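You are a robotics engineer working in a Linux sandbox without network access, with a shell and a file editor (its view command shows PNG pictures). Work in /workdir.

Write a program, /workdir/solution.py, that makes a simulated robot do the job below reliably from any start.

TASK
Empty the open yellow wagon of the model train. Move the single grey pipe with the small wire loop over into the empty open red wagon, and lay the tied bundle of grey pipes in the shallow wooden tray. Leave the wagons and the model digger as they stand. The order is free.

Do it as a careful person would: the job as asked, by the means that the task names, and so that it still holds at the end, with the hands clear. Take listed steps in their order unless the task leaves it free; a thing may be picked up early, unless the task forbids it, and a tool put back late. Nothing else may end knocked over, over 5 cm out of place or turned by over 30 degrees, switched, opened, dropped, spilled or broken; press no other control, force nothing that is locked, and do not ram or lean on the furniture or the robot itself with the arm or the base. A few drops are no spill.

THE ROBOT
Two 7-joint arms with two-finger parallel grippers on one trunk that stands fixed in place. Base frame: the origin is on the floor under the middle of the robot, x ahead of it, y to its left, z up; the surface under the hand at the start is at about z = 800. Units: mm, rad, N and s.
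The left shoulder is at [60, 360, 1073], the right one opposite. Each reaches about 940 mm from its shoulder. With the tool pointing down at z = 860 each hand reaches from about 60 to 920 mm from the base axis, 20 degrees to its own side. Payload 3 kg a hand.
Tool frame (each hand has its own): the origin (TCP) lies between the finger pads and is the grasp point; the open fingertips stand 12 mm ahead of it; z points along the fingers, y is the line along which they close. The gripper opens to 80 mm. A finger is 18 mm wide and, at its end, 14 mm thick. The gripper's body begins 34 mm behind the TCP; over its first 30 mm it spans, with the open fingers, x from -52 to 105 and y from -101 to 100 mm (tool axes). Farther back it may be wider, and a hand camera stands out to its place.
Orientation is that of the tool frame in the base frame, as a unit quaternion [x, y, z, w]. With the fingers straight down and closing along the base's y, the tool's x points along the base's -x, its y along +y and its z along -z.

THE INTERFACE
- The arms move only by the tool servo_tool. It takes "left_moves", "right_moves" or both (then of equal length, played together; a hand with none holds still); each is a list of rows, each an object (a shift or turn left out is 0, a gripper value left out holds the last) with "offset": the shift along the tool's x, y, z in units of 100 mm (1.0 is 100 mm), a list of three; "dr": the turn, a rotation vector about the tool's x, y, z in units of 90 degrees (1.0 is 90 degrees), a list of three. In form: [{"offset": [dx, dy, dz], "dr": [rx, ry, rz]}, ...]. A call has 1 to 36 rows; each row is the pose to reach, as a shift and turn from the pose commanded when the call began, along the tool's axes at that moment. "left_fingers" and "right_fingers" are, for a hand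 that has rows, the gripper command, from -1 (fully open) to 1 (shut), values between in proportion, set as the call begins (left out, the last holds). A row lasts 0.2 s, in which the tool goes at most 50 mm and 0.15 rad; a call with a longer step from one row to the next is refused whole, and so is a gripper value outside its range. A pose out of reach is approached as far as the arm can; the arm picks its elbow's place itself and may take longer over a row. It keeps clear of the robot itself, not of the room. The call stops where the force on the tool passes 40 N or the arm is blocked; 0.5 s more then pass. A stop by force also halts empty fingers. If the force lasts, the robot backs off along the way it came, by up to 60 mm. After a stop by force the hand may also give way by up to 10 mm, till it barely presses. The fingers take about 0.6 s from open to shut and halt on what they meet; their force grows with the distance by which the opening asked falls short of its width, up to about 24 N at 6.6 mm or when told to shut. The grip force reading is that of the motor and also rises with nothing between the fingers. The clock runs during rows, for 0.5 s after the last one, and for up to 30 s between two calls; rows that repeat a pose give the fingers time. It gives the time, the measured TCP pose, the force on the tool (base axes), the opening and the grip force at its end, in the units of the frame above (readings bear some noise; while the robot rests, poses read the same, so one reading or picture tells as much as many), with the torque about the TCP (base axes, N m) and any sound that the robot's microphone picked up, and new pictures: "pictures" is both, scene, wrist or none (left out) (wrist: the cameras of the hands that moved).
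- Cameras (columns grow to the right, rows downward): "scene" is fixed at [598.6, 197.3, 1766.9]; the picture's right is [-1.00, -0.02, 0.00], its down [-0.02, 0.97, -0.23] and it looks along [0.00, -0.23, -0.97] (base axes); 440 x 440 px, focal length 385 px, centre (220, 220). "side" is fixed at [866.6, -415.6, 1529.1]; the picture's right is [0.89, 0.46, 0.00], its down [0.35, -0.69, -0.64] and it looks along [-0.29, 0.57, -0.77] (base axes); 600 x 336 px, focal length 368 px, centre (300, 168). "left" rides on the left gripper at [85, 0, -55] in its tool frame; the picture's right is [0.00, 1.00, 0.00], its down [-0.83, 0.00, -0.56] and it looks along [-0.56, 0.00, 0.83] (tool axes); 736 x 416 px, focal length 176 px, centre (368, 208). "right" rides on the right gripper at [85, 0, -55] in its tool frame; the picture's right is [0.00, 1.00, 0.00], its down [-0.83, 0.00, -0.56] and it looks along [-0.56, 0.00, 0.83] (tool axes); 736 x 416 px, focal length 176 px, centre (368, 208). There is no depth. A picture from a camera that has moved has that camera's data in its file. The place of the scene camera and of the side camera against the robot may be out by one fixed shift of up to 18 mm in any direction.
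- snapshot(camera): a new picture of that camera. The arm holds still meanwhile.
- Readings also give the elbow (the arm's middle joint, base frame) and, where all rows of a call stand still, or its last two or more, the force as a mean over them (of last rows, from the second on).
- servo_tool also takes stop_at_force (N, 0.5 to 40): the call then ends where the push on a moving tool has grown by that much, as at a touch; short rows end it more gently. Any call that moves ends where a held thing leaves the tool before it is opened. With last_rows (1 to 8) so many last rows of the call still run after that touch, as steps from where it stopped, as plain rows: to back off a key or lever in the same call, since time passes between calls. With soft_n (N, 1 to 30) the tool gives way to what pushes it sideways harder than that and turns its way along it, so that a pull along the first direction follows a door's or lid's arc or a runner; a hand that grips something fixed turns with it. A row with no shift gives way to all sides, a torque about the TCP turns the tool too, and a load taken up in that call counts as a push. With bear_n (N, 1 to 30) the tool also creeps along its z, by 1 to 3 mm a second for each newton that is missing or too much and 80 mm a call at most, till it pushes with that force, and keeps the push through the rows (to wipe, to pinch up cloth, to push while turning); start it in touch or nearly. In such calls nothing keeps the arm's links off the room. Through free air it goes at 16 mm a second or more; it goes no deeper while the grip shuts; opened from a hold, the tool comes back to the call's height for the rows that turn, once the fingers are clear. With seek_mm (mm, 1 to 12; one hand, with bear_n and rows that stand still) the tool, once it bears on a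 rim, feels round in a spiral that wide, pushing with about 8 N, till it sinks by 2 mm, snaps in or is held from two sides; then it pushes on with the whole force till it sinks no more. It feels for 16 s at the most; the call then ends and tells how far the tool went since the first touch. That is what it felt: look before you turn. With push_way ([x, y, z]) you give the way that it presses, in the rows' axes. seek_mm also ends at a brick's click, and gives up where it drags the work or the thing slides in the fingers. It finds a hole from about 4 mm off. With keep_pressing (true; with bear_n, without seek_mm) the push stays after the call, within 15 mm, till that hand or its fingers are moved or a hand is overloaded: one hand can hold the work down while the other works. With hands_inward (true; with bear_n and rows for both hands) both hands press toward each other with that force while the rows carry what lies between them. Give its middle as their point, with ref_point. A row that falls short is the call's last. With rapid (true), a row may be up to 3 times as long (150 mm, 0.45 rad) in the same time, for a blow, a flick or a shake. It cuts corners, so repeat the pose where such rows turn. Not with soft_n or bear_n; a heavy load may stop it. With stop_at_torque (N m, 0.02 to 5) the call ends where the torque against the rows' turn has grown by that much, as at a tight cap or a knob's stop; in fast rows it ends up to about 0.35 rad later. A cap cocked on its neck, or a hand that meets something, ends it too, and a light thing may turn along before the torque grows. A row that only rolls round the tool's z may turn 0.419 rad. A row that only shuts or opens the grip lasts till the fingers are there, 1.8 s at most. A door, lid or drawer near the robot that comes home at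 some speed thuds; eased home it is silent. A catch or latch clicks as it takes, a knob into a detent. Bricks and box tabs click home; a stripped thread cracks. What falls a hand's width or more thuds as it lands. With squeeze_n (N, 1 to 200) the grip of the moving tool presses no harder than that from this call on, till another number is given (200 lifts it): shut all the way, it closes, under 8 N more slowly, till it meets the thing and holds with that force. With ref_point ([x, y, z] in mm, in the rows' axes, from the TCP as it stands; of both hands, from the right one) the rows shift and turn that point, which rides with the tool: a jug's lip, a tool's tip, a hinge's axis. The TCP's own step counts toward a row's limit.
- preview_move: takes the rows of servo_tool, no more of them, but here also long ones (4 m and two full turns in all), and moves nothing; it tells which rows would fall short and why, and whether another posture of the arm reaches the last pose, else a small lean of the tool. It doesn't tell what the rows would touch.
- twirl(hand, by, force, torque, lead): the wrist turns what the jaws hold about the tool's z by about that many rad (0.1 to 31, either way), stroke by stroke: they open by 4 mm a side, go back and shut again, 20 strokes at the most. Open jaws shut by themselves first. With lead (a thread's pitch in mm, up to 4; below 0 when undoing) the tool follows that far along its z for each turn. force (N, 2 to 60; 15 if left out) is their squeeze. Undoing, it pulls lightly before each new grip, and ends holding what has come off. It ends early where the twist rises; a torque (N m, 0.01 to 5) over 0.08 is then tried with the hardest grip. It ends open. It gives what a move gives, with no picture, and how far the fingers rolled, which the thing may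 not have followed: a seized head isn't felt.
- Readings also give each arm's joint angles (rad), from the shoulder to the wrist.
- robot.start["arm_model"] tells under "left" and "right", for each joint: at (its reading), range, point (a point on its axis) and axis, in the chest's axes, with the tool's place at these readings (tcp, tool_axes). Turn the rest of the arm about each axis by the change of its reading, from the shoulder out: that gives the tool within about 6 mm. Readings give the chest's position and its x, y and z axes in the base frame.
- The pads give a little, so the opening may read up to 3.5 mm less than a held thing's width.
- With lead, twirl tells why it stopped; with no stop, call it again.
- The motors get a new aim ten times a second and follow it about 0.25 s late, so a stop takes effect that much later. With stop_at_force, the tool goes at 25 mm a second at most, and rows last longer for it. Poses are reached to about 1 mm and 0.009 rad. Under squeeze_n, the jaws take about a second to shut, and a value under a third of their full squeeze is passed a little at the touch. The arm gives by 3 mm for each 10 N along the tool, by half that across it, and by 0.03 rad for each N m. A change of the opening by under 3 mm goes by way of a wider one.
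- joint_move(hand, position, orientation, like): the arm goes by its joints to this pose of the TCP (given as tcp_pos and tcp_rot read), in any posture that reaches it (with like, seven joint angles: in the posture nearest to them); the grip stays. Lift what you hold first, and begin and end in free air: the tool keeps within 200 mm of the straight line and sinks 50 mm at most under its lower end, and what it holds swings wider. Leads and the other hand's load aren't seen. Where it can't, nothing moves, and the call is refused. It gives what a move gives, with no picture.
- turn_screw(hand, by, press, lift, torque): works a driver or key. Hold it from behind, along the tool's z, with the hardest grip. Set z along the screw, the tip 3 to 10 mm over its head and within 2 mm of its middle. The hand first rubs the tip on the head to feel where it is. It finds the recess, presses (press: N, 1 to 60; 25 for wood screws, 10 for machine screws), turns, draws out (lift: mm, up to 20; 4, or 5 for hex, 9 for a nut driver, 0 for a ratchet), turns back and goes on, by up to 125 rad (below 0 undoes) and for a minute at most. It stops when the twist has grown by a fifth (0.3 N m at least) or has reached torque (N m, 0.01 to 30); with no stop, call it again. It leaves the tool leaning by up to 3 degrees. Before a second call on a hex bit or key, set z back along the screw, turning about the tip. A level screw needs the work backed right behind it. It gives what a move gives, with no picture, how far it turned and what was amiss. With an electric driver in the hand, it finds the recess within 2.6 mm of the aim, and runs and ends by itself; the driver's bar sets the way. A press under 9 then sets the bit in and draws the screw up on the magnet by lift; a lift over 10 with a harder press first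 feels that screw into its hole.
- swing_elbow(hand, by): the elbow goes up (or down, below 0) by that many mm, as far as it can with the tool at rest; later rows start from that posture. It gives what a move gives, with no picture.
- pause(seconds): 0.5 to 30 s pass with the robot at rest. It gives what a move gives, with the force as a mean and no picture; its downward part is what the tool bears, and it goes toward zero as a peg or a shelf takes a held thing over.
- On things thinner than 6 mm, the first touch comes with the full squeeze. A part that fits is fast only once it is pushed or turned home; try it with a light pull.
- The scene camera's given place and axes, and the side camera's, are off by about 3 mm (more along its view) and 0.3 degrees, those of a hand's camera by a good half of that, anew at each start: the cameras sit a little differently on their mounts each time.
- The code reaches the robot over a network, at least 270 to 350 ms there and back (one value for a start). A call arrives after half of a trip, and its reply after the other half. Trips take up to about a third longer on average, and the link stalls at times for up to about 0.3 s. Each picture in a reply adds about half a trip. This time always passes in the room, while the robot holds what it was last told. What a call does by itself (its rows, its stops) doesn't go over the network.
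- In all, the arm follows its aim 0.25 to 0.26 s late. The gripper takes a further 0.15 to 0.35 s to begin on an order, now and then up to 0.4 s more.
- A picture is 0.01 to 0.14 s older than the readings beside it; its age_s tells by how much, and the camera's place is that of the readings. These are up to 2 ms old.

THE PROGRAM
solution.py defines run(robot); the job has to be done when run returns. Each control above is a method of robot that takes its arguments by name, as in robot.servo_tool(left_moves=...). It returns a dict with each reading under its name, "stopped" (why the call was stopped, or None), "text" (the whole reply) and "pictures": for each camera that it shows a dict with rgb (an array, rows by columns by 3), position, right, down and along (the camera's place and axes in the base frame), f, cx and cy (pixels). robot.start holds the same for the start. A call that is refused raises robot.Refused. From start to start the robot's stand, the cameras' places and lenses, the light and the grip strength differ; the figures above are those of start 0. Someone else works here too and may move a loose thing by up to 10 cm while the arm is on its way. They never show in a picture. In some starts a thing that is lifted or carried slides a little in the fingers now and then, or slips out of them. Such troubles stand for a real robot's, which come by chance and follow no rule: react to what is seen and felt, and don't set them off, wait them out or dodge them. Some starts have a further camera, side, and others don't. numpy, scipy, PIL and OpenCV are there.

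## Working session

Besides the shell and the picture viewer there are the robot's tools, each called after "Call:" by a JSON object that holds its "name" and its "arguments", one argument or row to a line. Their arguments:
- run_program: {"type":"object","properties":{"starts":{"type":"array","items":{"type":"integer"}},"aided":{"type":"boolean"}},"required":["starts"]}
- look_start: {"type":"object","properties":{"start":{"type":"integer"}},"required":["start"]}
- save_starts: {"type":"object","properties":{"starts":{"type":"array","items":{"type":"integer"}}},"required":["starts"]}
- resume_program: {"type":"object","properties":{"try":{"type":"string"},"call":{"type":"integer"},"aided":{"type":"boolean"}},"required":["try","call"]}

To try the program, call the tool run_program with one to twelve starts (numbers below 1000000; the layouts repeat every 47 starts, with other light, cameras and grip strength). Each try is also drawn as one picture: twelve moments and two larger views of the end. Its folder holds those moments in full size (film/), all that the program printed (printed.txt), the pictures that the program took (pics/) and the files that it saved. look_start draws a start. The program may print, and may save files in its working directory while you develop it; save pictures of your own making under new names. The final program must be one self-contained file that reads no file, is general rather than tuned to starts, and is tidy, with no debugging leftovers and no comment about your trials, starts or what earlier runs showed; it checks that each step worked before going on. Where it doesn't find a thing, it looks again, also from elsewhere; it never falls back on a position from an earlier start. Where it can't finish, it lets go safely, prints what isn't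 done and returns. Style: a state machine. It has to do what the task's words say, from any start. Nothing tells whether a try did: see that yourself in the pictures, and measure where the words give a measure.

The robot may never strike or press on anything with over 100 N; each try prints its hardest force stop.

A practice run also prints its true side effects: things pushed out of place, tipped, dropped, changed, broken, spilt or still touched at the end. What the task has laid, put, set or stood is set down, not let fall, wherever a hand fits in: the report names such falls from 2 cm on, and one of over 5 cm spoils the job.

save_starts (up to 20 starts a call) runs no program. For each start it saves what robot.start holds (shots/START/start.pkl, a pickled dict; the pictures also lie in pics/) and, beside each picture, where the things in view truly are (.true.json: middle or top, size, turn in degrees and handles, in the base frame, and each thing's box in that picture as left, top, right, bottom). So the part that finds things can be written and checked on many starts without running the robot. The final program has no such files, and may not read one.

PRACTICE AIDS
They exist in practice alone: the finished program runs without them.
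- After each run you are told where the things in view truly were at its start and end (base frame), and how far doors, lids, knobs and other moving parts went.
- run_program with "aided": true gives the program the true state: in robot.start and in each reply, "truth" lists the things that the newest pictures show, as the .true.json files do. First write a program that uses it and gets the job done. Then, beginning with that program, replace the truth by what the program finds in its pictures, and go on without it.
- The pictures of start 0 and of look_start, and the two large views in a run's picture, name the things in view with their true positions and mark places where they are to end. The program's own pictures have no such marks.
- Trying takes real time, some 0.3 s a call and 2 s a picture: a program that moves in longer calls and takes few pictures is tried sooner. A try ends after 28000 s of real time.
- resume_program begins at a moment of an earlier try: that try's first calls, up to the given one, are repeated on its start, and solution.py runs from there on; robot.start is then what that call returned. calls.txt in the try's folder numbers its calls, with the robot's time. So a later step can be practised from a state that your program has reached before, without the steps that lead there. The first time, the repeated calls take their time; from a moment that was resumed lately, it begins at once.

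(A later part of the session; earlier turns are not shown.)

Call:
{"name": "run_program", "arguments": {
  "starts": [47,1,2],
  "aided": true
}}

```text
start 47: the program ran to its end; ended at 213 s after 108 calls; force stops 0; side effects: none; picture: runs/025_start47/film.png
truly, at the start (base frame, mm): pipe with the small wire loop middle [763.0, 245.0, 871.0], turned -90.0 degrees; red wagon bed top [744.0, -76.0, 852.0], turned -90.0 degrees; tied bundle of pipes middle [727.0, 233.0, 872.0], turned -90.0 degrees; pipe tray top [500.0, -100.0, 803.0], turned -90.0 degrees; lifting hook middle [758.0, -57.0, 983.0], turned to -0.0 degrees (shut 0.0, open 70.0); bucket link middle [770.0, -60.0, 1012.0], turned to 0.0 degrees (shut 0.0, open 80.0); digger coupler middle [777.0, -61.0, 996.0], turned to -0.0 degrees (shut 0.0, open 22.0); bucket rocker middle [782.0, -63.0, 1019.0], turned to -0.0 degrees (shut 0.0, open 80.0); brown digger bucket middle [781.0, -63.0, 969.0], turned -117.0 degrees; pipe tray middle [500.0, -100.0, 810.0], turned -90.0 degrees; servo push rod middle [800.0, -82.0, 1043.0], turned to 0.0 degrees (shut 0.0, open 80.0); digger stick middle [821.0, -73.0, 1053.0], turned to -0.0 degrees (shut 0.0, open 28.0); red wagon middle [744.0, -75.0, 840.0], turned -90.0 degrees; red wagon coupling loop middle [744.0, -222.0, 833.0], turned to -0.0 degrees (shut 0.0, open 50.0); red wagon second wheelset middle [744.0, -138.0, 823.0], turned to 0.0 degrees (shut 0.0, open 360.0); red wagon first wheelset middle [744.0, -191.0, 823.0], turned to 0.0 degrees (shut 0.0, open 360.0)
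truly, at the end (base frame, mm): pipe with the small wire loop middle [741.0, -65.0, 869.0], turned -91.0 degrees; red wagon bed top [744.0, -76.0, 852.0], turned -90.0 degrees; tied bundle of pipes middle [501.0, -99.0, 824.0], turned -90.0 degrees; pipe tray top [500.0, -100.0, 803.0], turned -90.0 degrees; pipe tray middle [500.0, -100.0, 810.0], turned -90.0 degrees; bucket link middle [770.0, -60.0, 1012.0], turned to 0.0 degrees (shut 0.0, open 80.0); yellow wagon middle [744.0, 228.0, 840.0], turned -90.0 degrees; digger coupler middle [777.0, -61.0, 996.0], turned to -0.0 degrees (shut 0.0, open 22.0); bucket rocker middle [782.0, -63.0, 1019.0], turned to -0.0 degrees (shut 0.0, open 80.0); yellow wagon first wheelset middle [744.0, 112.0, 823.0], turned to 1.0 degrees (shut 0.0, open 360.0); brown digger bucket middle [781.0, -63.0, 969.0], turned -117.0 degrees; red wagon fourth wheelset middle [744.0, 38.0, 823.0], turned to 0.4 degrees (shut 0.0, open 360.0); servo push rod middle [800.0, -82.0, 1043.0], turned to 0.0 degrees (shut 0.0, open 80.0); yellow wagon third wheelset middle [744.0, 289.0, 823.0], turned to 1.0 degrees (shut 0.0, open 360.0); red wagon third wheelset middle [744.0, -14.0, 823.0], turned to 0.4 degrees (shut 0.0, open 360.0); digger stick middle [821.0, -73.0, 1053.0], turned to -0.0 degrees (shut 0.0, open 28.0)
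truly, parts that move: lifting hook turns from 0 (shut) to 70 (open) degrees: -0 at the start, -0 to -0 on the way, -0 at the end; bucket link turns from 0 (shut) to 80 (open) degrees: 0 at the start, 0 to 0 on the way, 0 at the end; digger coupler turns from 0 (shut) to 22 (open) degrees: -0 at the start, -0 to -0 on the way, -0 at the end; bucket rocker turns from 0 (shut) to 80 (open) degrees: -0 at the start, -0 to -0 on the way, -0 at the end; servo push rod turns from 0 (shut) to 80 (open) degrees: 0 at the start, 0 to 0 on the way, 0 at the end; digger stick turns from 0 (shut) to 28 (open) degrees: -0 at the start, -0 to -0 on the way, -0 at the end; red wagon coupling loop turns from 0 (shut) to 50 (open) degrees: -0 at the start, -0 to -0 on the way, -0 at the end; red wagon second wheelset turns from 0 (shut) to 360 (open) degrees: 0 at the start, 0 to 0.4 on the way, 0.4 at the end

start 1: the program ran to its end; ended at 222 s after 107 calls; force stops 0; side effects: none; picture: runs/025_start1/film.png
truly, at the start (base frame, mm): pipe with the small wire loop middle [763.0, 195.0, 871.0], turned -90.0 degrees; red wagon bed top [744.0, -126.0, 852.0], turned -90.0 degrees; tied bundle of pipes middle [727.0, 183.0, 872.0], turned -90.0 degrees; pipe tray top [500.0, -150.0, 803.0], turned -90.0 degrees; bucket link middle [770.0, -110.0, 1012.0], turned to 0.0 degrees (shut 0.0, open 80.0); bucket rocker middle [782.0, -113.0, 1019.0], turned to -0.0 degrees (shut 0.0, open 80.0); digger coupler middle [777.0, -111.0, 996.0], turned to -0.0 degrees (shut 0.0, open 22.0); servo push rod middle [800.0, -132.0, 1043.0], turned to 0.0 degrees (shut 0.0, open 80.0); brown digger bucket middle [781.0, -113.0, 969.0], turned -117.0 degrees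; pipe tray middle [500.0, -150.0, 810.0], turned -90.0 degrees; digger stick middle [821.0, -123.0, 1053.0], turned to -0.0 degrees (shut 0.0, open 28.0); red wagon first wheelset middle [744.0, -241.0, 823.0], turned to 0.0 degrees (shut 0.0, open 360.0); red wagon second wheelset middle [744.0, -188.0, 823.0], turned to 0.0 degrees (shut 0.0, open 360.0); red wagon middle [744.0, -125.0, 840.0], turned -90.0 degrees; digger boom middle [867.0, -134.0, 991.0], turned to 20.0 degrees (shut 0.0, open 24.0); red wagon third wheelset middle [744.0, -64.0, 823.0], turned to 0.0 degrees (shut 0.0, open 360.0)
truly, at the end (base frame, mm): pipe with the small wire loop middle [735.0, -117.0, 871.0], turned -89.0 degrees; red wagon bed top [744.0, -126.0, 852.0], turned -90.0 degrees; tied bundle of pipes middle [499.0, -151.0, 824.0], turned -90.0 degrees; pipe tray top [500.0, -150.0, 803.0], turned -90.0 degrees; yellow wagon middle [744.0, 178.0, 840.0], turned -90.0 degrees; yellow wagon first wheelset middle [744.0, 62.0, 823.0], turned to 0.9 degrees (shut 0.0, open 360.0); bucket link middle [770.0, -110.0, 1012.0], turned to 0.0 degrees (shut 0.0, open 80.0); pipe tray middle [500.0, -150.0, 810.0], turned -90.0 degrees; digger coupler middle [777.0, -111.0, 996.0], turned to -0.0 degrees (shut 0.0, open 22.0); bucket rocker middle [782.0, -113.0, 1019.0], turned to -0.0 degrees (shut 0.0, open 80.0); brown digger bucket middle [781.0, -113.0, 969.0], turned -117.0 degrees; red wagon fourth wheelset middle [744.0, -12.0, 823.0], turned to -0.6 degrees (shut 0.0, open 360.0)
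truly, parts that move: bucket link turns from 0 (shut) to 80 (open) degrees: 0 at the start, 0 to 0 on the way, 0 at the end; bucket rocker turns from 0 (shut) to 80 (open) degrees: -0 at the start, -0 to -0 on the way, -0 at the end; digger coupler turns from 0 (shut) to 22 (open) degrees: -0 at the start, -0 to -0 on the way, -0 at the end; servo push rod turns from 0 (shut) to 80 (open) degrees: 0 at the start, 0 to 0 on the way, 0 at the end; digger stick turns from 0 (shut) to 28 (open) degrees: -0 at the start, -0 to -0 on the way, -0 at the end; red wagon first wheelset turns from 0 (shut) to 360 (open) degrees: 0 at the start, -0.6 to 0 on the way, -0.6 at the end; red wagon second wheelset turns from 0 (shut) to 360 (open) degrees: 0 at the start, -0.6 to 0 on the way, -0.6 at the end; digger boom turns from 0 (shut) to 24 (open) degrees: 20 at the start, 20 to 20 on the way, 20 at the end

start 2: the program ran to its end; ended at 209 s after 102 calls; force stops 0; side effects: none; picture: runs/025_start2/film.png
truly, at the start (base frame, mm): pipe with the small wire loop middle [663.0, 245.0, 871.0], turned -90.0 degrees; red wagon bed top [644.0, -76.0, 852.0], turned -90.0 degrees; tied bundle of pipes middle [627.0, 233.0, 872.0], turned -90.0 degrees; pipe tray top [400.0, -100.0, 803.0], turned -90.0 degrees; servo push rod middle [700.0, -82.0, 1043.0], turned to 0.0 degrees (shut 0.0, open 80.0); servo horn middle [721.0, -86.0, 1061.0], turned to -0.0 degrees (shut 0.0, open 80.0); digger stick middle [721.0, -73.0, 1053.0], turned to -0.0 degrees (shut 0.0, open 28.0); bucket rocker middle [682.0, -63.0, 1019.0], turned to -0.0 degrees (shut 0.0, open 80.0); bucket link middle [670.0, -60.0, 1012.0], turned to 0.0 degrees (shut 0.0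, open 80.0); digger coupler middle [677.0, -61.0, 996.0], turned to -0.0 degrees (shut 0.0, open 22.0); lifting hook middle [658.0, -57.0, 983.0], turned to -0.0 degrees (shut 0.0, open 70.0); brown digger bucket middle [681.0, -63.0, 969.0], turned -117.0 degrees; digger boom middle [767.0, -84.0, 991.0], turned to 20.0 degrees (shut 0.0, open 24.0); red wagon coupling loop middle [644.0, -221.0, 833.0], turned to -0.0 degrees (shut 0.0, open 50.0); red wagon first wheelset middle [644.0, -191.0, 823.0], turned to 0.0 degrees (shut 0.0, open 360.0); red wagon second wheelset middle [644.0, -138.0, 823.0], turned to 0.0 degrees (shut 0.0, open 360.0)
truly, at the end (base frame, mm): pipe with the small wire loop middle [635.0, -67.0, 871.0], turned -91.0 degrees; red wagon bed top [644.0, -77.0, 852.0], turned -90.0 degrees; tied bundle of pipes middle [402.0, -103.0, 824.0], turned -90.0 degrees; pipe tray top [400.0, -100.0, 803.0], turned -90.0 degrees; bucket link middle [670.0, -60.0, 1012.0], turned to 0.0 degrees (shut 0.0, open 80.0); bucket rocker middle [682.0, -63.0, 1019.0], turned to -0.0 degrees (shut 0.0, open 80.0); digger coupler middle [677.0, -61.0, 996.0], turned to -0.0 degrees (shut 0.0, open 22.0); yellow wagon middle [644.0, 228.0, 840.0], turned -90.0 degrees; brown digger bucket middle [681.0, -63.0, 969.0], turned -117.0 degrees; yellow wagon first wheelset middle [644.0, 112.0, 823.0], turned to 0.2 degrees (shut 0.0, open 360.0); servo push rod middle [700.0, -82.0, 1043.0], turned to 0.0 degrees (shut 0.0, open 80.0); digger stick middle [721.0, -73.0, 1053.0], turned to -0.0 degrees (shut 0.0, open 28.0); red wagon fourth wheelset middle [644.0, 37.0, 823.0], turned to 2.8 degrees (shut 0.0, open 360.0); green locomotive middle [644.0,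 -619.0, 871.0], turned -90.0 degrees; red wagon third wheelset middle [644.0, -15.0, 823.0], turned to 2.8 degrees (shut 0.0, open 360.0); green locomotive first wheelset middle [644.0, -578.0, 823.0], turned to -0.0 degrees (shut 0.0, open 360.0)
truly, parts that move: servo push rod turns from 0 (shut) to 80 (open) degrees: 0 at the start, 0 to 0 on the way, 0 at the end; servo horn turns from 0 (shut) to 80 (open) degrees: -0 at the start, -0 to -0 on the way, -0 at the end; digger stick turns from 0 (shut) to 28 (open) degrees: -0 at the start, -0 to -0 on the way, -0 at the end; bucket rocker turns from 0 (shut) to 80 (open) degrees: -0 at the start, -0 to -0 on the way, -0 at the end; bucket link turns from 0 (shut) to 80 (open) degrees: 0 at the start, 0 to 0 on the way, 0 at the end; digger coupler turns from 0 (shut) to 22 (open) degrees: -0 at the start, -0 to -0 on the way, -0 at the end; lifting hook turns from 0 (shut) to 70 (open) degrees: -0 at the start, -0 to -0 on the way, -0 at the end; digger boom turns from 0 (shut) to 24 (open) degrees: 20 at the start, 20 to 20 on the way, 20 at the end
```

```bash
cd /workdir/dev; python3 summ.py 025; for s in 47 1 2; do echo == $s; grep -n -A1 JOINT ../runs/025_start$s/out.txt | cut -c1-300; grep -o 'tw[-0-9.]*' ../runs/025_start$s/out.txt | tr '\n' ' ' | sed 's/tw//g'; done
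```

```text
025_start1 Su Sc |b: L A G c9 D L |p: L A G c7 D L |b: L W 
    load 1.33 1.24 1.24 1.06 1.24 | roll 0 | sag 5.75 | cloud 2648 |
025_start2 Su Sc |b: L A G c9 D L |p: L A G c7 D L |b: L W 
    load 1.31 1.12 1.09 0.85 1.10 | roll 0 | sag 1.0 | cloud 2829 |
025_start47 Su Sc |b: L A G c9 D L |p: L A G c7 D L |b: L W 
    load 1.29 1.27 1.32 1.14 1.25 | roll 0 | sag 1.75 | cloud 3008 |
== 47
16:  5 JOINT t14.1 [ 450.4  149.5 1099.7 -179.8    0.2 -179.9] o79.8 g0.2 F[-0.5, 0.1, -0.1] tw-0.0 
17-    joints [0.232, -0.349, 0.241, 2.356, 0.091, 1.122, 0.422] time: 14.1 | left_tcp_pos: [450.4, 149.5, 1099.7] | left_tcp_rot: [-0.002, 1.0, -0.001, 0.002] | left_ft_force: [-0.5, 0.1, -0.1] | left_ft_torque: [-0.01, -0.04, 0.01] | left_opening: 79.8 | left_finger_force: 0
-0.9 -1.4 -1.4 -1.4 -0.0 -0.1 -0.1 -0.2 -0.2 -0.2 -0.2 -0.2 -0.2 -0.1 -0.1 -0.0 -0.0 0.0 0.0 0.1 0.1 0.1 0.1 -0.2 -0.2 -0.1 -0.1 -0.2 -0.2 -0.2 -0.2 -0.2 -0.1 -0.1 -0.2 -0.2 -0.1 -0.1 -0.1 -0.1 -0.1 -0.1 -0.0 -0.0 -0.0 -0.0 0.1 0.2 0.2 0.2 0.3 0.3 0.3 0.3 0.3 0.2 0.2 0.2 0.2 0.2 0.2 0.2 0.1 0.1 -0.1 -0.1 -0.2 -0.2 -0.5 -0.5 -0.5 -0.5 -0.5 -0.5 -0.5 -0.5 -0.5 -0.5 -0.5 -0.4 -0.4 -0.4 -0.4 -0.5 -0.5 -0.5 -0.5 -0.4 -0.4 -0.3 -0.3 -0.1 -0.1 -0.1 -0.1 -0.0 -0.0 -0.0 -0.1 0.2 0.2 0.2 0.2 0.2 0.2 0.2 0.2 0.1 == 1
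16:  5 JOINT t13.7 [ 450.2  149.4 1099.4 -179.9   -0.1 -179.9] o80.2 g0.1 F[0.1, -0.2, 0.7] tw-0.0 
17-    joints [0.229, -0.346, 0.244, 2.353, 0.094, 1.129, 0.421] time: 13.7 | left_tcp_pos: [450.2, 149.4, 1099.4] | left_tcp_rot: [-0.001, 1.0, -0.001, -0.001] | left_ft_force: [0.1, -0.2, 0.7] | left_ft_torque: [-0.03, 0.0, 0.0] | left_opening: 80.2 | left_finger_force: 0.1 | 
-0.8 -1.3 -1.2 -1.3 -0.0 -0.0 -0.0 -0.1 -0.1 -0.1 -0.1 -0.2 -0.2 -0.1 -0.1 -0.1 -0.1 -0.0 -0.0 0.1 0.1 0.0 0.0 -0.3 -0.3 -0.2 -0.2 -0.3 -0.3 -0.3 -0.3 -0.3 -0.3 -0.3 -0.3 -0.3 -0.3 -0.3 -0.2 -0.2 -0.2 -0.2 -0.1 -0.1 -0.1 -0.1 -0.0 -0.0 0.1 0.1 0.1 0.1 0.2 0.2 0.2 0.1 0.1 0.1 0.1 0.1 0.1 0.1 -0.0 -0.0 -0.2 -0.2 -0.3 -0.3 -0.6 -0.6 -0.6 -0.6 -0.6 -0.6 -0.6 -0.6 -0.6 -0.6 -0.6 -0.6 -0.6 -0.6 -0.7 -0.7 -0.6 -0.6 -0.6 -0.6 -0.4 -0.4 -0.2 -0.2 -0.2 -0.2 -0.1 -0.1 -0.1 -0.1 0.1 0.1 0.2 0.2 0.2 0.2 0.2 0.2 0.1 == 2
16:  5 JOINT t14.0 [ 450.7  149.5 1100.8 -179.8    0.1 -180. ] o80.1 g0.0 F[-0.2, -0.8, 0.7] tw-0.0 
17-    joints [0.229, -0.347, 0.243, 2.353, 0.091, 1.127, 0.422] time: 14.0 | left_tcp_pos: [450.7, 149.5, 1100.8] | left_tcp_rot: [-0.002, 1.0, 0.0, 0.001] | left_ft_force: [-0.2, -0.8, 0.7] | left_ft_torque: [0.01, 0.01, 0.0] | left_opening: 80.1 | left_finger_force: 0.0 | lef
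-0.9 -1.4 -1.4 -1.4 -0.0 -0.4 -0.4 -0.4 -0.4 -0.3 -0.3 -0.2 -0.2 -0.1 -0.1 0.0 0.0 0.1 0.1 0.4 0.4 0.4 0.4 0.3 0.3 0.4 0.4 0.4 0.4 0.4 0.4 0.4 0.4 0.3 0.3 0.4 0.4 0.4 0.4 0.4 0.4 0.4 0.4 0.5 0.5 0.5 0.5 0.6 0.6 0.6 0.6 0.6 0.6 0.6 0.6 0.6 0.6 0.5 0.5 0.5 0.5 0.4 0.4 0.3 0.3 0.3 0.3 0.1 0.1 0.0 0.0 0.1 0.1 0.1 0.1 0.1 0.1 0.0 0.0 0.1 0.1 0.1 0.1 0.2 0.2 0.4 0.4 0.4 0.4 0.4 0.4 0.4 0.4 0.6 0.6 0.6 0.6 0.6 0.6 0.6 0.6 0.6 
```

Call:
{"name": "run_program", "arguments": {
  "starts": [100,101,102,103,104,105,106,107,108,109,110,111]
}}

```text
start 100: the program ran to its end; ended at 286 s after 122 calls; force stops 0; side effects: none; picture: runs/026_start100/film.png
truly, at the start (base frame, mm): pipe with the small wire loop middle [763.0, 245.0, 871.0], turned -90.0 degrees; red wagon bed top [744.0, -76.0, 852.0], turned -90.0 degrees; tied bundle of pipes middle [727.0, 233.0, 872.0], turned -90.0 degrees; pipe tray top [500.0, -100.0, 803.0], turned -90.0 degrees; lifting hook middle [758.0, -57.0, 983.0], turned to -0.0 degrees (shut 0.0, open 70.0); bucket link middle [770.0, -60.0, 1012.0], turned to 0.0 degrees (shut 0.0, open 80.0); digger coupler middle [777.0, -61.0, 996.0], turned to -0.0 degrees (shut 0.0, open 22.0); pipe tray middle [500.0, -100.0, 810.0], turned -90.0 degrees; brown digger bucket middle [781.0, -63.0, 969.0], turned -117.0 degrees; bucket rocker middle [782.0, -63.0, 1019.0], turned to -0.0 degrees (shut 0.0, open 80.0); red wagon coupling loop middle [744.0, -222.0, 833.0], turned to -0.0 degrees (shut 0.0, open 50.0); servo push rod middle [800.0, -82.0, 1043.0], turned to 0.0 degrees (shut 0.0, open 80.0); red wagon first wheelset middle [744.0, -191.0, 823.0], turned to 0.0 degrees (shut 0.0, open 360.0); red wagon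 second wheelset middle [744.0, -138.0, 823.0], turned to 0.0 degrees (shut 0.0, open 360.0); red wagon middle [744.0, -75.0, 840.0], turned -90.0 degrees; digger stick middle [821.0, -73.0, 1053.0], turned to -0.0 degrees (shut 0.0, open 28.0)
truly, at the end (base frame, mm): pipe with the small wire loop middle [744.0, -66.0, 871.0], turned -90.0 degrees; red wagon bed top [744.0, -77.0, 852.0], turned -90.0 degrees; tied bundle of pipes middle [496.0, -98.0, 820.0], turned -90.0 degrees; pipe tray top [500.0, -100.0, 803.0], turned -90.0 degrees; lifting hook middle [758.0, -57.0, 983.0], turned to -0.0 degrees (shut 0.0, open 70.0); pipe tray middle [500.0, -100.0, 810.0], turned -90.0 degrees; bucket link middle [770.0, -60.0, 1012.0], turned to 0.0 degrees (shut 0.0, open 80.0); yellow wagon middle [744.0, 228.0, 840.0], turned -90.0 degrees; digger coupler middle [777.0, -61.0, 996.0], turned to -0.0 degrees (shut 0.0, open 22.0); bucket rocker middle [782.0, -63.0, 1019.0], turned to -0.0 degrees (shut 0.0, open 80.0); yellow wagon coupling loop middle [745.0, 81.0, 833.0], turned to -0.0 degrees (shut 0.0, open 50.0); yellow wagon first wheelset middle [745.0, 112.0, 823.0], turned to 0.6 degrees (shut 0.0, open 360.0); brown digger bucket middle [781.0, -63.0, 969.0], turned -117.0 degrees; red wagon fourth wheelset middle [744.0, 37.0, 823.0], turned to 2.4 degrees (shut 0.0, open 360.0); servo push rod middle [800.0, -82.0, 1043.0], turned to 0.0 degrees (shut 0.0, open 80.0); yellow wagon third wheelset middle [744.0, 289.0, 823.0], turned to 0.2 degrees (shut 0.0, open 360.0)
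truly, parts that move: lifting hook turns from 0 (shut) to 70 (open) degrees: -0 at the start, -0 to -0 on the way, -0 at the end; bucket link turns from 0 (shut) to 80 (open) degrees: 0 at the start, 0 to 0 on the way, 0 at the end; digger coupler turns from 0 (shut) to 22 (open) degrees: -0 at the start, -0 to -0 on the way, -0 at the end; bucket rocker turns from 0 (shut) to 80 (open) degrees: -0 at the start, -0 to -0 on the way, -0 at the end; red wagon coupling loop turns from 0 (shut) to 50 (open) degrees: -0 at the start, -0 to -0 on the way, -0 at the end; servo push rod turns from 0 (shut) to 80 (open) degrees: 0 at the start, 0 to 0 on the way, 0 at the end; red wagon first wheelset turns from 0 (shut) to 360 (open) degrees: 0 at the start, 0 to 2.4 on the way, 2.4 at the end; red wagon second wheelset turns from 0 (shut) to 360 (open) degrees: 0 at the start, 0 to 2.7 on the way, 2.4 at the end
Trouble: the tied bundle slipped out of the fingers.

start 101: the program ran to its end; ended at 245 s after 116 calls; force stops 0; side effects: none; picture: runs/026_start101/film.png
truly, at the start (base frame, mm): pipe with the small wire loop middle [763.0, 195.0, 871.0], turned -90.0 degrees; red wagon bed top [744.0, -126.0, 852.0], turned -90.0 degrees; tied bundle of pipes middle [727.0, 183.0, 872.0], turned -90.0 degrees; pipe tray top [500.0, -150.0, 803.0], turned -90.0 degrees; bucket link middle [770.0, -110.0, 1012.0], turned to 0.0 degrees (shut 0.0, open 80.0); lifting hook middle [758.0, -107.0, 983.0], turned to -0.0 degrees (shut 0.0, open 70.0); bucket rocker middle [782.0, -113.0, 1019.0], turned to -0.0 degrees (shut 0.0, open 80.0); digger coupler middle [777.0, -111.0, 996.0], turned to -0.0 degrees (shut 0.0, open 22.0); servo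 push rod middle [800.0, -132.0, 1043.0], turned to 0.0 degrees (shut 0.0, open 80.0); brown digger bucket middle [781.0, -113.0, 969.0], turned -117.0 degrees; digger stick middle [821.0, -123.0, 1053.0], turned to -0.0 degrees (shut 0.0, open 28.0); red wagon coupling loop middle [744.0, -272.0, 833.0], turned to -0.0 degrees (shut 0.0, open 50.0); red wagon middle [744.0, -125.0, 840.0], turned -90.0 degrees; red wagon first wheelset middle [744.0, -241.0, 823.0], turned to 0.0 degrees (shut 0.0, open 360.0); pipe tray middle [500.0, -150.0, 810.0], turned -90.0 degrees; digger boom middle [867.0, -134.0, 991.0], turned to 20.0 degrees (shut 0.0, open 24.0)
truly, at the end (base frame, mm): pipe with the small wire loop middle [743.0, -122.0, 871.0], turned -90.0 degrees; red wagon bed top [744.0, -128.0, 852.0], turned -90.0 degrees; tied bundle of pipes middle [501.0, -154.0, 824.0], turned -90.0 degrees; pipe tray top [500.0, -150.0, 803.0], turned -90.0 degrees; yellow wagon middle [744.0, 178.0, 840.0], turned -90.0 degrees; yellow wagon third wheelset middle [744.0, 239.0, 823.0], turned to 0.4 degrees (shut 0.0, open 360.0); yellow wagon first wheelset middle [744.0, 62.0, 823.0], turned to 0.4 degrees (shut 0.0, open 360.0); yellow wagon coupling loop middle [744.0, 31.0, 833.0], turned to -0.0 degrees (shut 0.0, open 50.0); bucket link middle [770.0, -110.0, 1012.0], turned to 0.0 degrees (shut 0.0, open 80.0); pipe tray middle [500.0, -150.0, 810.0], turned -90.0 degrees; digger coupler middle [777.0, -111.0, 996.0], turned to -0.0 degrees (shut 0.0, open 22.0); bucket rocker middle [782.0, -113.0, 1019.0], turned to -0.0 degrees (shut 0.0, open 80.0); brown digger bucket middle [781.0, -113.0, 969.0], turned -117.0 degrees; red wagon fourth wheelset middle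 [744.0, -14.0, 823.0], turned to 6.7 degrees (shut 0.0, open 360.0)
truly, parts that move: bucket link turns from 0 (shut) to 80 (open) degrees: 0 at the start, 0 to 0 on the way, 0 at the end; lifting hook turns from 0 (shut) to 70 (open) degrees: -0 at the start, -0 to -0 on the way, -0 at the end; bucket rocker turns from 0 (shut) to 80 (open) degrees: -0 at the start, -0 to -0 on the way, -0 at the end; digger coupler turns from 0 (shut) to 22 (open) degrees: -0 at the start, -0 to -0 on the way, -0 at the end; servo push rod turns from 0 (shut) to 80 (open) degrees: 0 at the start, 0 to 0 on the way, 0 at the end; digger stick turns from 0 (shut) to 28 (open) degrees: -0 at the start, -0 to -0 on the way, -0 at the end; red wagon coupling loop turns from 0 (shut) to 50 (open) degrees: -0 at the start, -0 to -0 on the way, -0 at the end; red wagon first wheelset turns from 0 (shut) to 360 (open) degrees: 0 at the start, 0 to 6.7 on the way, 6.7 at the end
Trouble: the tied bundle slipped out of the fingers.

start 102: the program ran to its end; ended at 214 s after 105 calls; force stops 0; side effects: none; picture: runs/026_start102/film.png
truly, at the start (base frame, mm): pipe with the small wire loop middle [663.0, 245.0, 871.0], turned -90.0 degrees; red wagon bed top [644.0, -76.0, 852.0], turned -90.0 degrees; tied bundle of pipes middle [627.0, 233.0, 872.0], turned -90.0 degrees; pipe tray top [400.0, -100.0, 803.0], turned -90.0 degrees; lifting hook middle [658.0, -57.0, 983.0], turned to -0.0 degrees (shut 0.0, open 70.0); bucket link middle [670.0, -60.0, 1012.0], turned to 0.0 degrees (shut 0.0, open 80.0); digger coupler middle [677.0, -61.0, 996.0], turned to -0.0 degrees (shut 0.0, open 22.0); bucket rocker middle [682.0, -63.0, 1019.0],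 turned to -0.0 degrees (shut 0.0, open 80.0); brown digger bucket middle [681.0, -63.0, 969.0], turned -117.0 degrees; servo push rod middle [700.0, -82.0, 1043.0], turned to 0.0 degrees (shut 0.0, open 80.0); digger stick middle [721.0, -73.0, 1053.0], turned to -0.0 degrees (shut 0.0, open 28.0); red wagon coupling loop middle [644.0, -221.0, 833.0], turned to -0.0 degrees (shut 0.0, open 50.0); red wagon middle [644.0, -75.0, 840.0], turned -90.0 degrees; pipe tray middle [400.0, -100.0, 810.0], turned -90.0 degrees; yellow wagon middle [644.0, 228.0, 840.0], turned -90.0 degrees; digger boom middle [767.0, -84.0, 991.0], turned to 20.0 degrees (shut 0.0, open 24.0)
truly, at the end (base frame, mm): pipe with the small wire loop middle [634.0, -64.0, 871.0], turned -89.0 degrees; red wagon bed top [644.0, -75.0, 852.0], turned -90.0 degrees; tied bundle of pipes middle [399.0, -99.0, 824.0], turned -90.0 degrees; pipe tray top [400.0, -100.0, 803.0], turned -90.0 degrees; bucket link middle [670.0, -60.0, 1012.0], turned to 0.0 degrees (shut 0.0, open 80.0); bucket rocker middle [682.0, -63.0, 1019.0], turned to -0.0 degrees (shut 0.0, open 80.0); digger coupler middle [677.0, -61.0, 996.0], turned to -0.0 degrees (shut 0.0, open 22.0); yellow wagon middle [644.0, 228.0, 840.0], turned -90.0 degrees; brown digger bucket middle [681.0, -63.0, 969.0], turned -117.0 degrees; yellow wagon second wheelset middle [644.0, 165.0, 823.0], turned to 0.3 degrees (shut 0.0, open 360.0); yellow wagon first wheelset middle [644.0, 112.0, 823.0], turned to 0.3 degrees (shut 0.0, open 360.0); servo push rod middle [700.0, -82.0, 1043.0], turned to 0.0 degrees (shut 0.0, open 80.0); digger stick middle [721.0, -73.0, 1053.0], turned to -0.0 degrees (shut 0.0, open 28.0); red wagon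 fourth wheelset middle [644.0, 39.0, 823.0], turned to -4.2 degrees (shut 0.0, open 360.0); green locomotive middle [644.0, -619.0, 871.0], turned -90.0 degrees; yellow wagon third wheelset middle [644.0, 289.0, 823.0], turned to 0.2 degrees (shut 0.0, open 360.0)
truly, parts that move: lifting hook turns from 0 (shut) to 70 (open) degrees: -0 at the start, -0 to -0 on the way, -0 at the end; bucket link turns from 0 (shut) to 80 (open) degrees: 0 at the start, 0 to 0 on the way, 0 at the end; digger coupler turns from 0 (shut) to 22 (open) degrees: -0 at the start, -0 to -0 on the way, -0 at the end; bucket rocker turns from 0 (shut) to 80 (open) degrees: -0 at the start, -0 to -0 on the way, -0 at the end; servo push rod turns from 0 (shut) to 80 (open) degrees: 0 at the start, 0 to 0 on the way, 0 at the end; digger stick turns from 0 (shut) to 28 (open) degrees: -0 at the start, -0 to -0 on the way, -0 at the end; red wagon coupling loop turns from 0 (shut) to 50 (open) degrees: -0 at the start, -0 to -0 on the way, -0 at the end; digger boom turns from 0 (shut) to 24 (open) degrees: 20 at the start, 20 to 20 on the way, 20 at the end

start 103: the program ran to its end; ended at 217 s after 107 calls; force stops 0; side effects: none; picture: runs/026_start103/film.png
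truly, at the start (base frame, mm): pipe with the small wire loop middle [713.0, 245.0, 871.0], turned -90.0 degrees; red wagon bed top [694.0, -76.0, 852.0], turned -90.0 degrees; tied bundle of pipes middle [677.0, 233.0, 872.0], turned -90.0 degrees; pipe tray top [450.0, -100.0, 803.0], turned -90.0 degrees; bucket link middle [720.0, -60.0, 1012.0], turned to 0.0 degrees (shut 0.0, open 80.0); lifting hook middle [708.0, -57.0, 983.0], turned to -0.0 degrees (shut 0.0, open 70.0); bucket rocker middle [732.0, -63.0, 1019.0], turned to -0.0 degrees (shut 0.0, open 80.0); digger coupler middle [727.0, -61.0, 996.0], turned to -0.0 degrees (shut 0.0, open 22.0); servo push rod middle [750.0, -82.0, 1043.0], turned to 0.0 degrees (shut 0.0, open 80.0); brown digger bucket middle [731.0, -63.0, 969.0], turned -117.0 degrees; pipe tray middle [450.0, -100.0, 810.0], turned -90.0 degrees; digger stick middle [771.0, -73.0, 1053.0], turned to -0.0 degrees (shut 0.0, open 28.0); yellow wagon fourth wheelset middle [694.0, 341.0, 823.0], turned to -0.0 degrees (shut 0.0, open 360.0); yellow wagon middle [694.0, 228.0, 840.0], turned -90.0 degrees; yellow wagon third wheelset middle [694.0, 289.0, 823.0], turned to -0.0 degrees (shut 0.0, open 360.0); red wagon second wheelset middle [694.0, -138.0, 823.0], turned to 0.0 degrees (shut 0.0, open 360.0)
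truly, at the end (base frame, mm): pipe with the small wire loop middle [686.0, -66.0, 871.0], turned -90.0 degrees; red wagon bed top [694.0, -77.0, 852.0], turned -90.0 degrees; tied bundle of pipes middle [450.0, -98.0, 824.0], turned -89.0 degrees; pipe tray top [450.0, -100.0, 803.0], turned -90.0 degrees; bucket link middle [720.0, -60.0, 1012.0], turned to 0.0 degrees (shut 0.0, open 80.0); bucket rocker middle [732.0, -63.0, 1019.0], turned to -0.0 degrees (shut 0.0, open 80.0); digger coupler middle [727.0, -61.0, 996.0], turned to -0.0 degrees (shut 0.0, open 22.0); yellow wagon middle [694.0, 228.0, 840.0], turned -90.0 degrees; brown digger bucket middle [731.0, -63.0, 969.0], turned -117.0 degrees; yellow wagon coupling loop middle [694.0, 81.0, 833.0], turned to -0.0 degrees (shut 0.0, open 50.0); yellow wagon second wheelset middle [694.0, 165.0, 823.0], turned to 0.1 degrees (shut 0.0, open 360.0); yellow wagon first wheelset middle [694.0, 112.0, 823.0], turned to 0.1 degrees (shut 0.0, open 360.0); servo push rod middle [750.0, -82.0, 1043.0], turned to 0.0 degrees (shut 0.0, open 80.0); red wagon fourth wheelset middle [694.0, 37.0, 823.0], turned to 1.6 degrees (shut 0.0, open 360.0); pipe tray middle [450.0, -100.0, 810.0], turned -90.0 degrees; digger stick middle [771.0, -73.0, 1053.0], turned to -0.0 degrees (shut 0.0, open 28.0)
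truly, parts that move: bucket link turns from 0 (shut) to 80 (open) degrees: 0 at the start, 0 to 0 on the way, 0 at the end; lifting hook turns from 0 (shut) to 70 (open) degrees: -0 at the start, -0 to -0 on the way, -0 at the end; bucket rocker turns from 0 (shut) to 80 (open) degrees: -0 at the start, -0 to -0 on the way, -0 at the end; digger coupler turns from 0 (shut) to 22 (open) degrees: -0 at the start, -0 to -0 on the way, -0 at the end; servo push rod turns from 0 (shut) to 80 (open) degrees: 0 at the start, 0 to 0 on the way, 0 at the end; digger stick turns from 0 (shut) to 28 (open) degrees: -0 at the start, -0 to -0 on the way, -0 at the end; yellow wagon fourth wheelset turns from 0 (shut) to 360 (open) degrees: -0 at the start, -0 to 0.1 on the way, 0.1 at the end; yellow wagon third wheelset turns from 0 (shut) to 360 (open) degrees: -0 at the start, -0 to 0.1 on the way, 0.1 at the end

start 104: the program ran to its end; ended at 254 s after 121 calls; force stops 0; side effects: none; picture: runs/026_start104/film.png
truly, at the start (base frame, mm): pipe with the small wire loop middle [713.0, 195.0, 871.0], turned -90.0 degrees; red wagon bed top [694.0, -126.0, 852.0], turned -90.0 degrees; tied bundle of pipes middle [677.0, 183.0, 872.0], turned -90.0 degrees; pipe tray top [450.0, -150.0, 803.0], turned -90.0 degrees; bucket link middle [720.0, -110.0, 1012.0], turned to 0.0 degrees (shut 0.0, open 80.0); bucket rocker middle [732.0, -113.0, 1019.0], turned to -0.0 degrees (shut 0.0, open 80.0); servo push rod middle [750.0, -132.0, 1043.0], turned to 0.0 degrees (shut 0.0, open 80.0); digger coupler middle [727.0, -111.0, 996.0], turned to -0.0 degrees (shut 0.0, open 22.0); brown digger bucket middle [731.0, -113.0, 969.0], turned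 -117.0 degrees; digger stick middle [771.0, -123.0, 1053.0], turned to -0.0 degrees (shut 0.0, open 28.0); pipe tray middle [450.0, -150.0, 810.0], turned -90.0 degrees; red wagon coupling loop middle [694.0, -272.0, 833.0], turned to -0.0 degrees (shut 0.0, open 50.0); digger boom middle [817.0, -134.0, 991.0], turned to 20.0 degrees (shut 0.0, open 24.0); red wagon middle [694.0, -125.0, 840.0], turned -90.0 degrees; yellow wagon middle [694.0, 178.0, 840.0], turned -90.0 degrees; model yard hut middle [791.0, 214.0, 875.0], turned -90.0 degrees
truly, at the end (base frame, mm): pipe with the small wire loop middle [681.0, -116.0, 871.0], turned -90.0 degrees; red wagon bed top [694.0, -125.0, 852.0], turned -90.0 degrees; tied bundle of pipes middle [450.0, -150.0, 824.0], turned -89.0 degrees; pipe tray top [450.0, -150.0, 803.0], turned -90.0 degrees; yellow wagon middle [694.0, 178.0, 840.0], turned -90.0 degrees; yellow wagon first wheelset middle [694.0, 62.0, 823.0], turned to 0.4 degrees (shut 0.0, open 360.0); yellow wagon coupling loop middle [694.0, 31.0, 833.0], turned to -0.0 degrees (shut 0.0, open 50.0); lifting hook middle [708.0, -107.0, 983.0], turned to -0.0 degrees (shut 0.0, open 70.0); bucket link middle [720.0, -110.0, 1012.0], turned to 0.0 degrees (shut 0.0, open 80.0); bucket rocker middle [732.0, -113.0, 1019.0], turned to -0.0 degrees (shut 0.0, open 80.0); digger coupler middle [727.0, -111.0, 996.0], turned to -0.0 degrees (shut 0.0, open 22.0); brown digger bucket middle [731.0, -113.0, 969.0], turned -117.0 degrees; red wagon fourth wheelset middle [694.0, -11.0, 823.0], turned to -6.3 degrees (shut 0.0, open 360.0); model yard hut middle [791.0, 214.0, 875.0], turned -90.0 degrees; servo push rod middle [750.0, -132.0, 1043.0], turned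 to 0.0 degrees (shut 0.0, open 80.0); pipe tray middle [450.0, -150.0, 810.0], turned -90.0 degrees
truly, parts that move: bucket link turns from 0 (shut) to 80 (open) degrees: 0 at the start, 0 to 0 on the way, 0 at the end; bucket rocker turns from 0 (shut) to 80 (open) degrees: -0 at the start, -0 to -0 on the way, -0 at the end; servo push rod turns from 0 (shut) to 80 (open) degrees: 0 at the start, 0 to 0 on the way, 0 at the end; digger coupler turns from 0 (shut) to 22 (open) degrees: -0 at the start, -0 to -0 on the way, -0 at the end; digger stick turns from 0 (shut) to 28 (open) degrees: -0 at the start, -0 to -0 on the way, -0 at the end; red wagon coupling loop turns from 0 (shut) to 50 (open) degrees: -0 at the start, -0 to -0 on the way, -0 at the end; digger boom turns from 0 (shut) to 24 (open) degrees: 20 at the start, 20 to 20 on the way, 20 at the end; yellow wagon first wheelset turns from 0 (shut) to 360 (open) degrees: -0 at the start, -0 to 0.4 on the way, 0.4 at the end
Trouble: the tied bundle slipped out of the fingers.

start 105: the program ran to its end; ended at 210 s after 101 calls; force stops 0; side effects: none; picture: runs/026_start105/film.png
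truly, at the start (base frame, mm): pipe with the small wire loop middle [663.0, 195.0, 871.0], turned -90.0 degrees; red wagon bed top [644.0, -126.0, 852.0], turned -90.0 degrees; tied bundle of pipes middle [627.0, 183.0, 872.0], turned -90.0 degrees; pipe tray top [400.0, -150.0, 803.0], turned -90.0 degrees; lifting hook middle [658.0, -107.0, 983.0], turned to -0.0 degrees (shut 0.0, open 70.0); bucket link middle [670.0, -110.0, 1012.0], turned to 0.0 degrees (shut 0.0, open 80.0); digger coupler middle [677.0, -111.0, 996.0], turned to -0.0 degrees (shut 0.0, open 22.0); bucket rocker middle [682.0, -113.0, 1019.0], turned to -0.0 degrees (shut 0.0, open 80.0); brown digger bucket middle [681.0, -113.0, 969.0], turned -117.0 degrees; servo push rod middle [700.0, -132.0, 1043.0], turned to 0.0 degrees (shut 0.0, open 80.0); digger stick middle [721.0, -123.0, 1053.0], turned to -0.0 degrees (shut 0.0, open 28.0); servo horn middle [721.0, -136.0, 1061.0], turned to -0.0 degrees (shut 0.0, open 80.0); red wagon middle [644.0, -125.0, 840.0], turned -90.0 degrees; stick servo horn middle [754.0, -131.0, 1048.0], turned to -0.0 degrees (shut 0.0, open 80.0); stick push rod middle [756.0, -130.0, 1073.0], turned to 0.0 degrees (shut 0.0, open 80.0); digger boom middle [767.0, -134.0, 991.0], turned to 20.0 degrees (shut 0.0, open 24.0)
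truly, at the end (base frame, mm): pipe with the small wire loop middle [632.0, -116.0, 871.0], turned -90.0 degrees; red wagon bed top [644.0, -126.0, 852.0], turned -90.0 degrees; tied bundle of pipes middle [400.0, -150.0, 824.0], turned -90.0 degrees; pipe tray top [400.0, -150.0, 803.0], turned -90.0 degrees; yellow wagon middle [644.0, 178.0, 840.0], turned -90.0 degrees; yellow wagon first wheelset middle [644.0, 62.0, 823.0], turned to 0.2 degrees (shut 0.0, open 360.0); yellow wagon coupling loop middle [644.0, 31.0, 833.0], turned to -0.0 degrees (shut 0.0, open 50.0); bucket link middle [670.0, -110.0, 1012.0], turned to 0.0 degrees (shut 0.0, open 80.0); bucket rocker middle [682.0, -113.0, 1019.0], turned to -0.0 degrees (shut 0.0, open 80.0); digger coupler middle [677.0, -111.0, 996.0], turned to -0.0 degrees (shut 0.0, open 22.0); brown digger bucket middle [681.0, -113.0, 969.0], turned -117.0 degrees; red wagon fourth wheelset middle [644.0, -12.0, 823.0], turned to 0.6 degrees (shut 0.0, open 360.0); model yard hut middle [741.0, 214.0, 875.0], turned -90.0 degrees; servo push rod middle [700.0, -132.0, 1043.0], turned to 0.0 degrees (shut 0.0, open 80.0); digger stick middle [721.0, -123.0, 1053.0], turned to -0.0 degrees (shut 0.0, open 28.0); green locomotive middle [644.0, -669.0, 871.0], turned -90.0 degrees
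truly, parts that move: lifting hook turns from 0 (shut) to 70 (open) degrees: -0 at the start, -0 to -0 on the way, -0 at the end; bucket link turns from 0 (shut) to 80 (open) degrees: 0 at the start, 0 to 0 on the way, 0 at the end; digger coupler turns from 0 (shut) to 22 (open) degrees: -0 at the start, -0 to -0 on the way, -0 at the end; bucket rocker turns from 0 (shut) to 80 (open) degrees: -0 at the start, -0 to -0 on the way, -0 at the end; servo push rod turns from 0 (shut) to 80 (open) degrees: 0 at the start, 0 to 0 on the way, 0 at the end; digger stick turns from 0 (shut) to 28 (open) degrees: -0 at the start, -0 to -0 on the way, -0 at the end; servo horn turns from 0 (shut) to 80 (open) degrees: -0 at the start, -0 to -0 on the way, -0 at the end; stick servo horn turns from 0 (shut) to 80 (open) degrees: -0 at the start, -0 to -0 on the way, -0 at the end

start 106: the program ran to its end; ended at 331 s after 148 calls; force stops 0; side effects: none; picture: runs/026_start106/film.png
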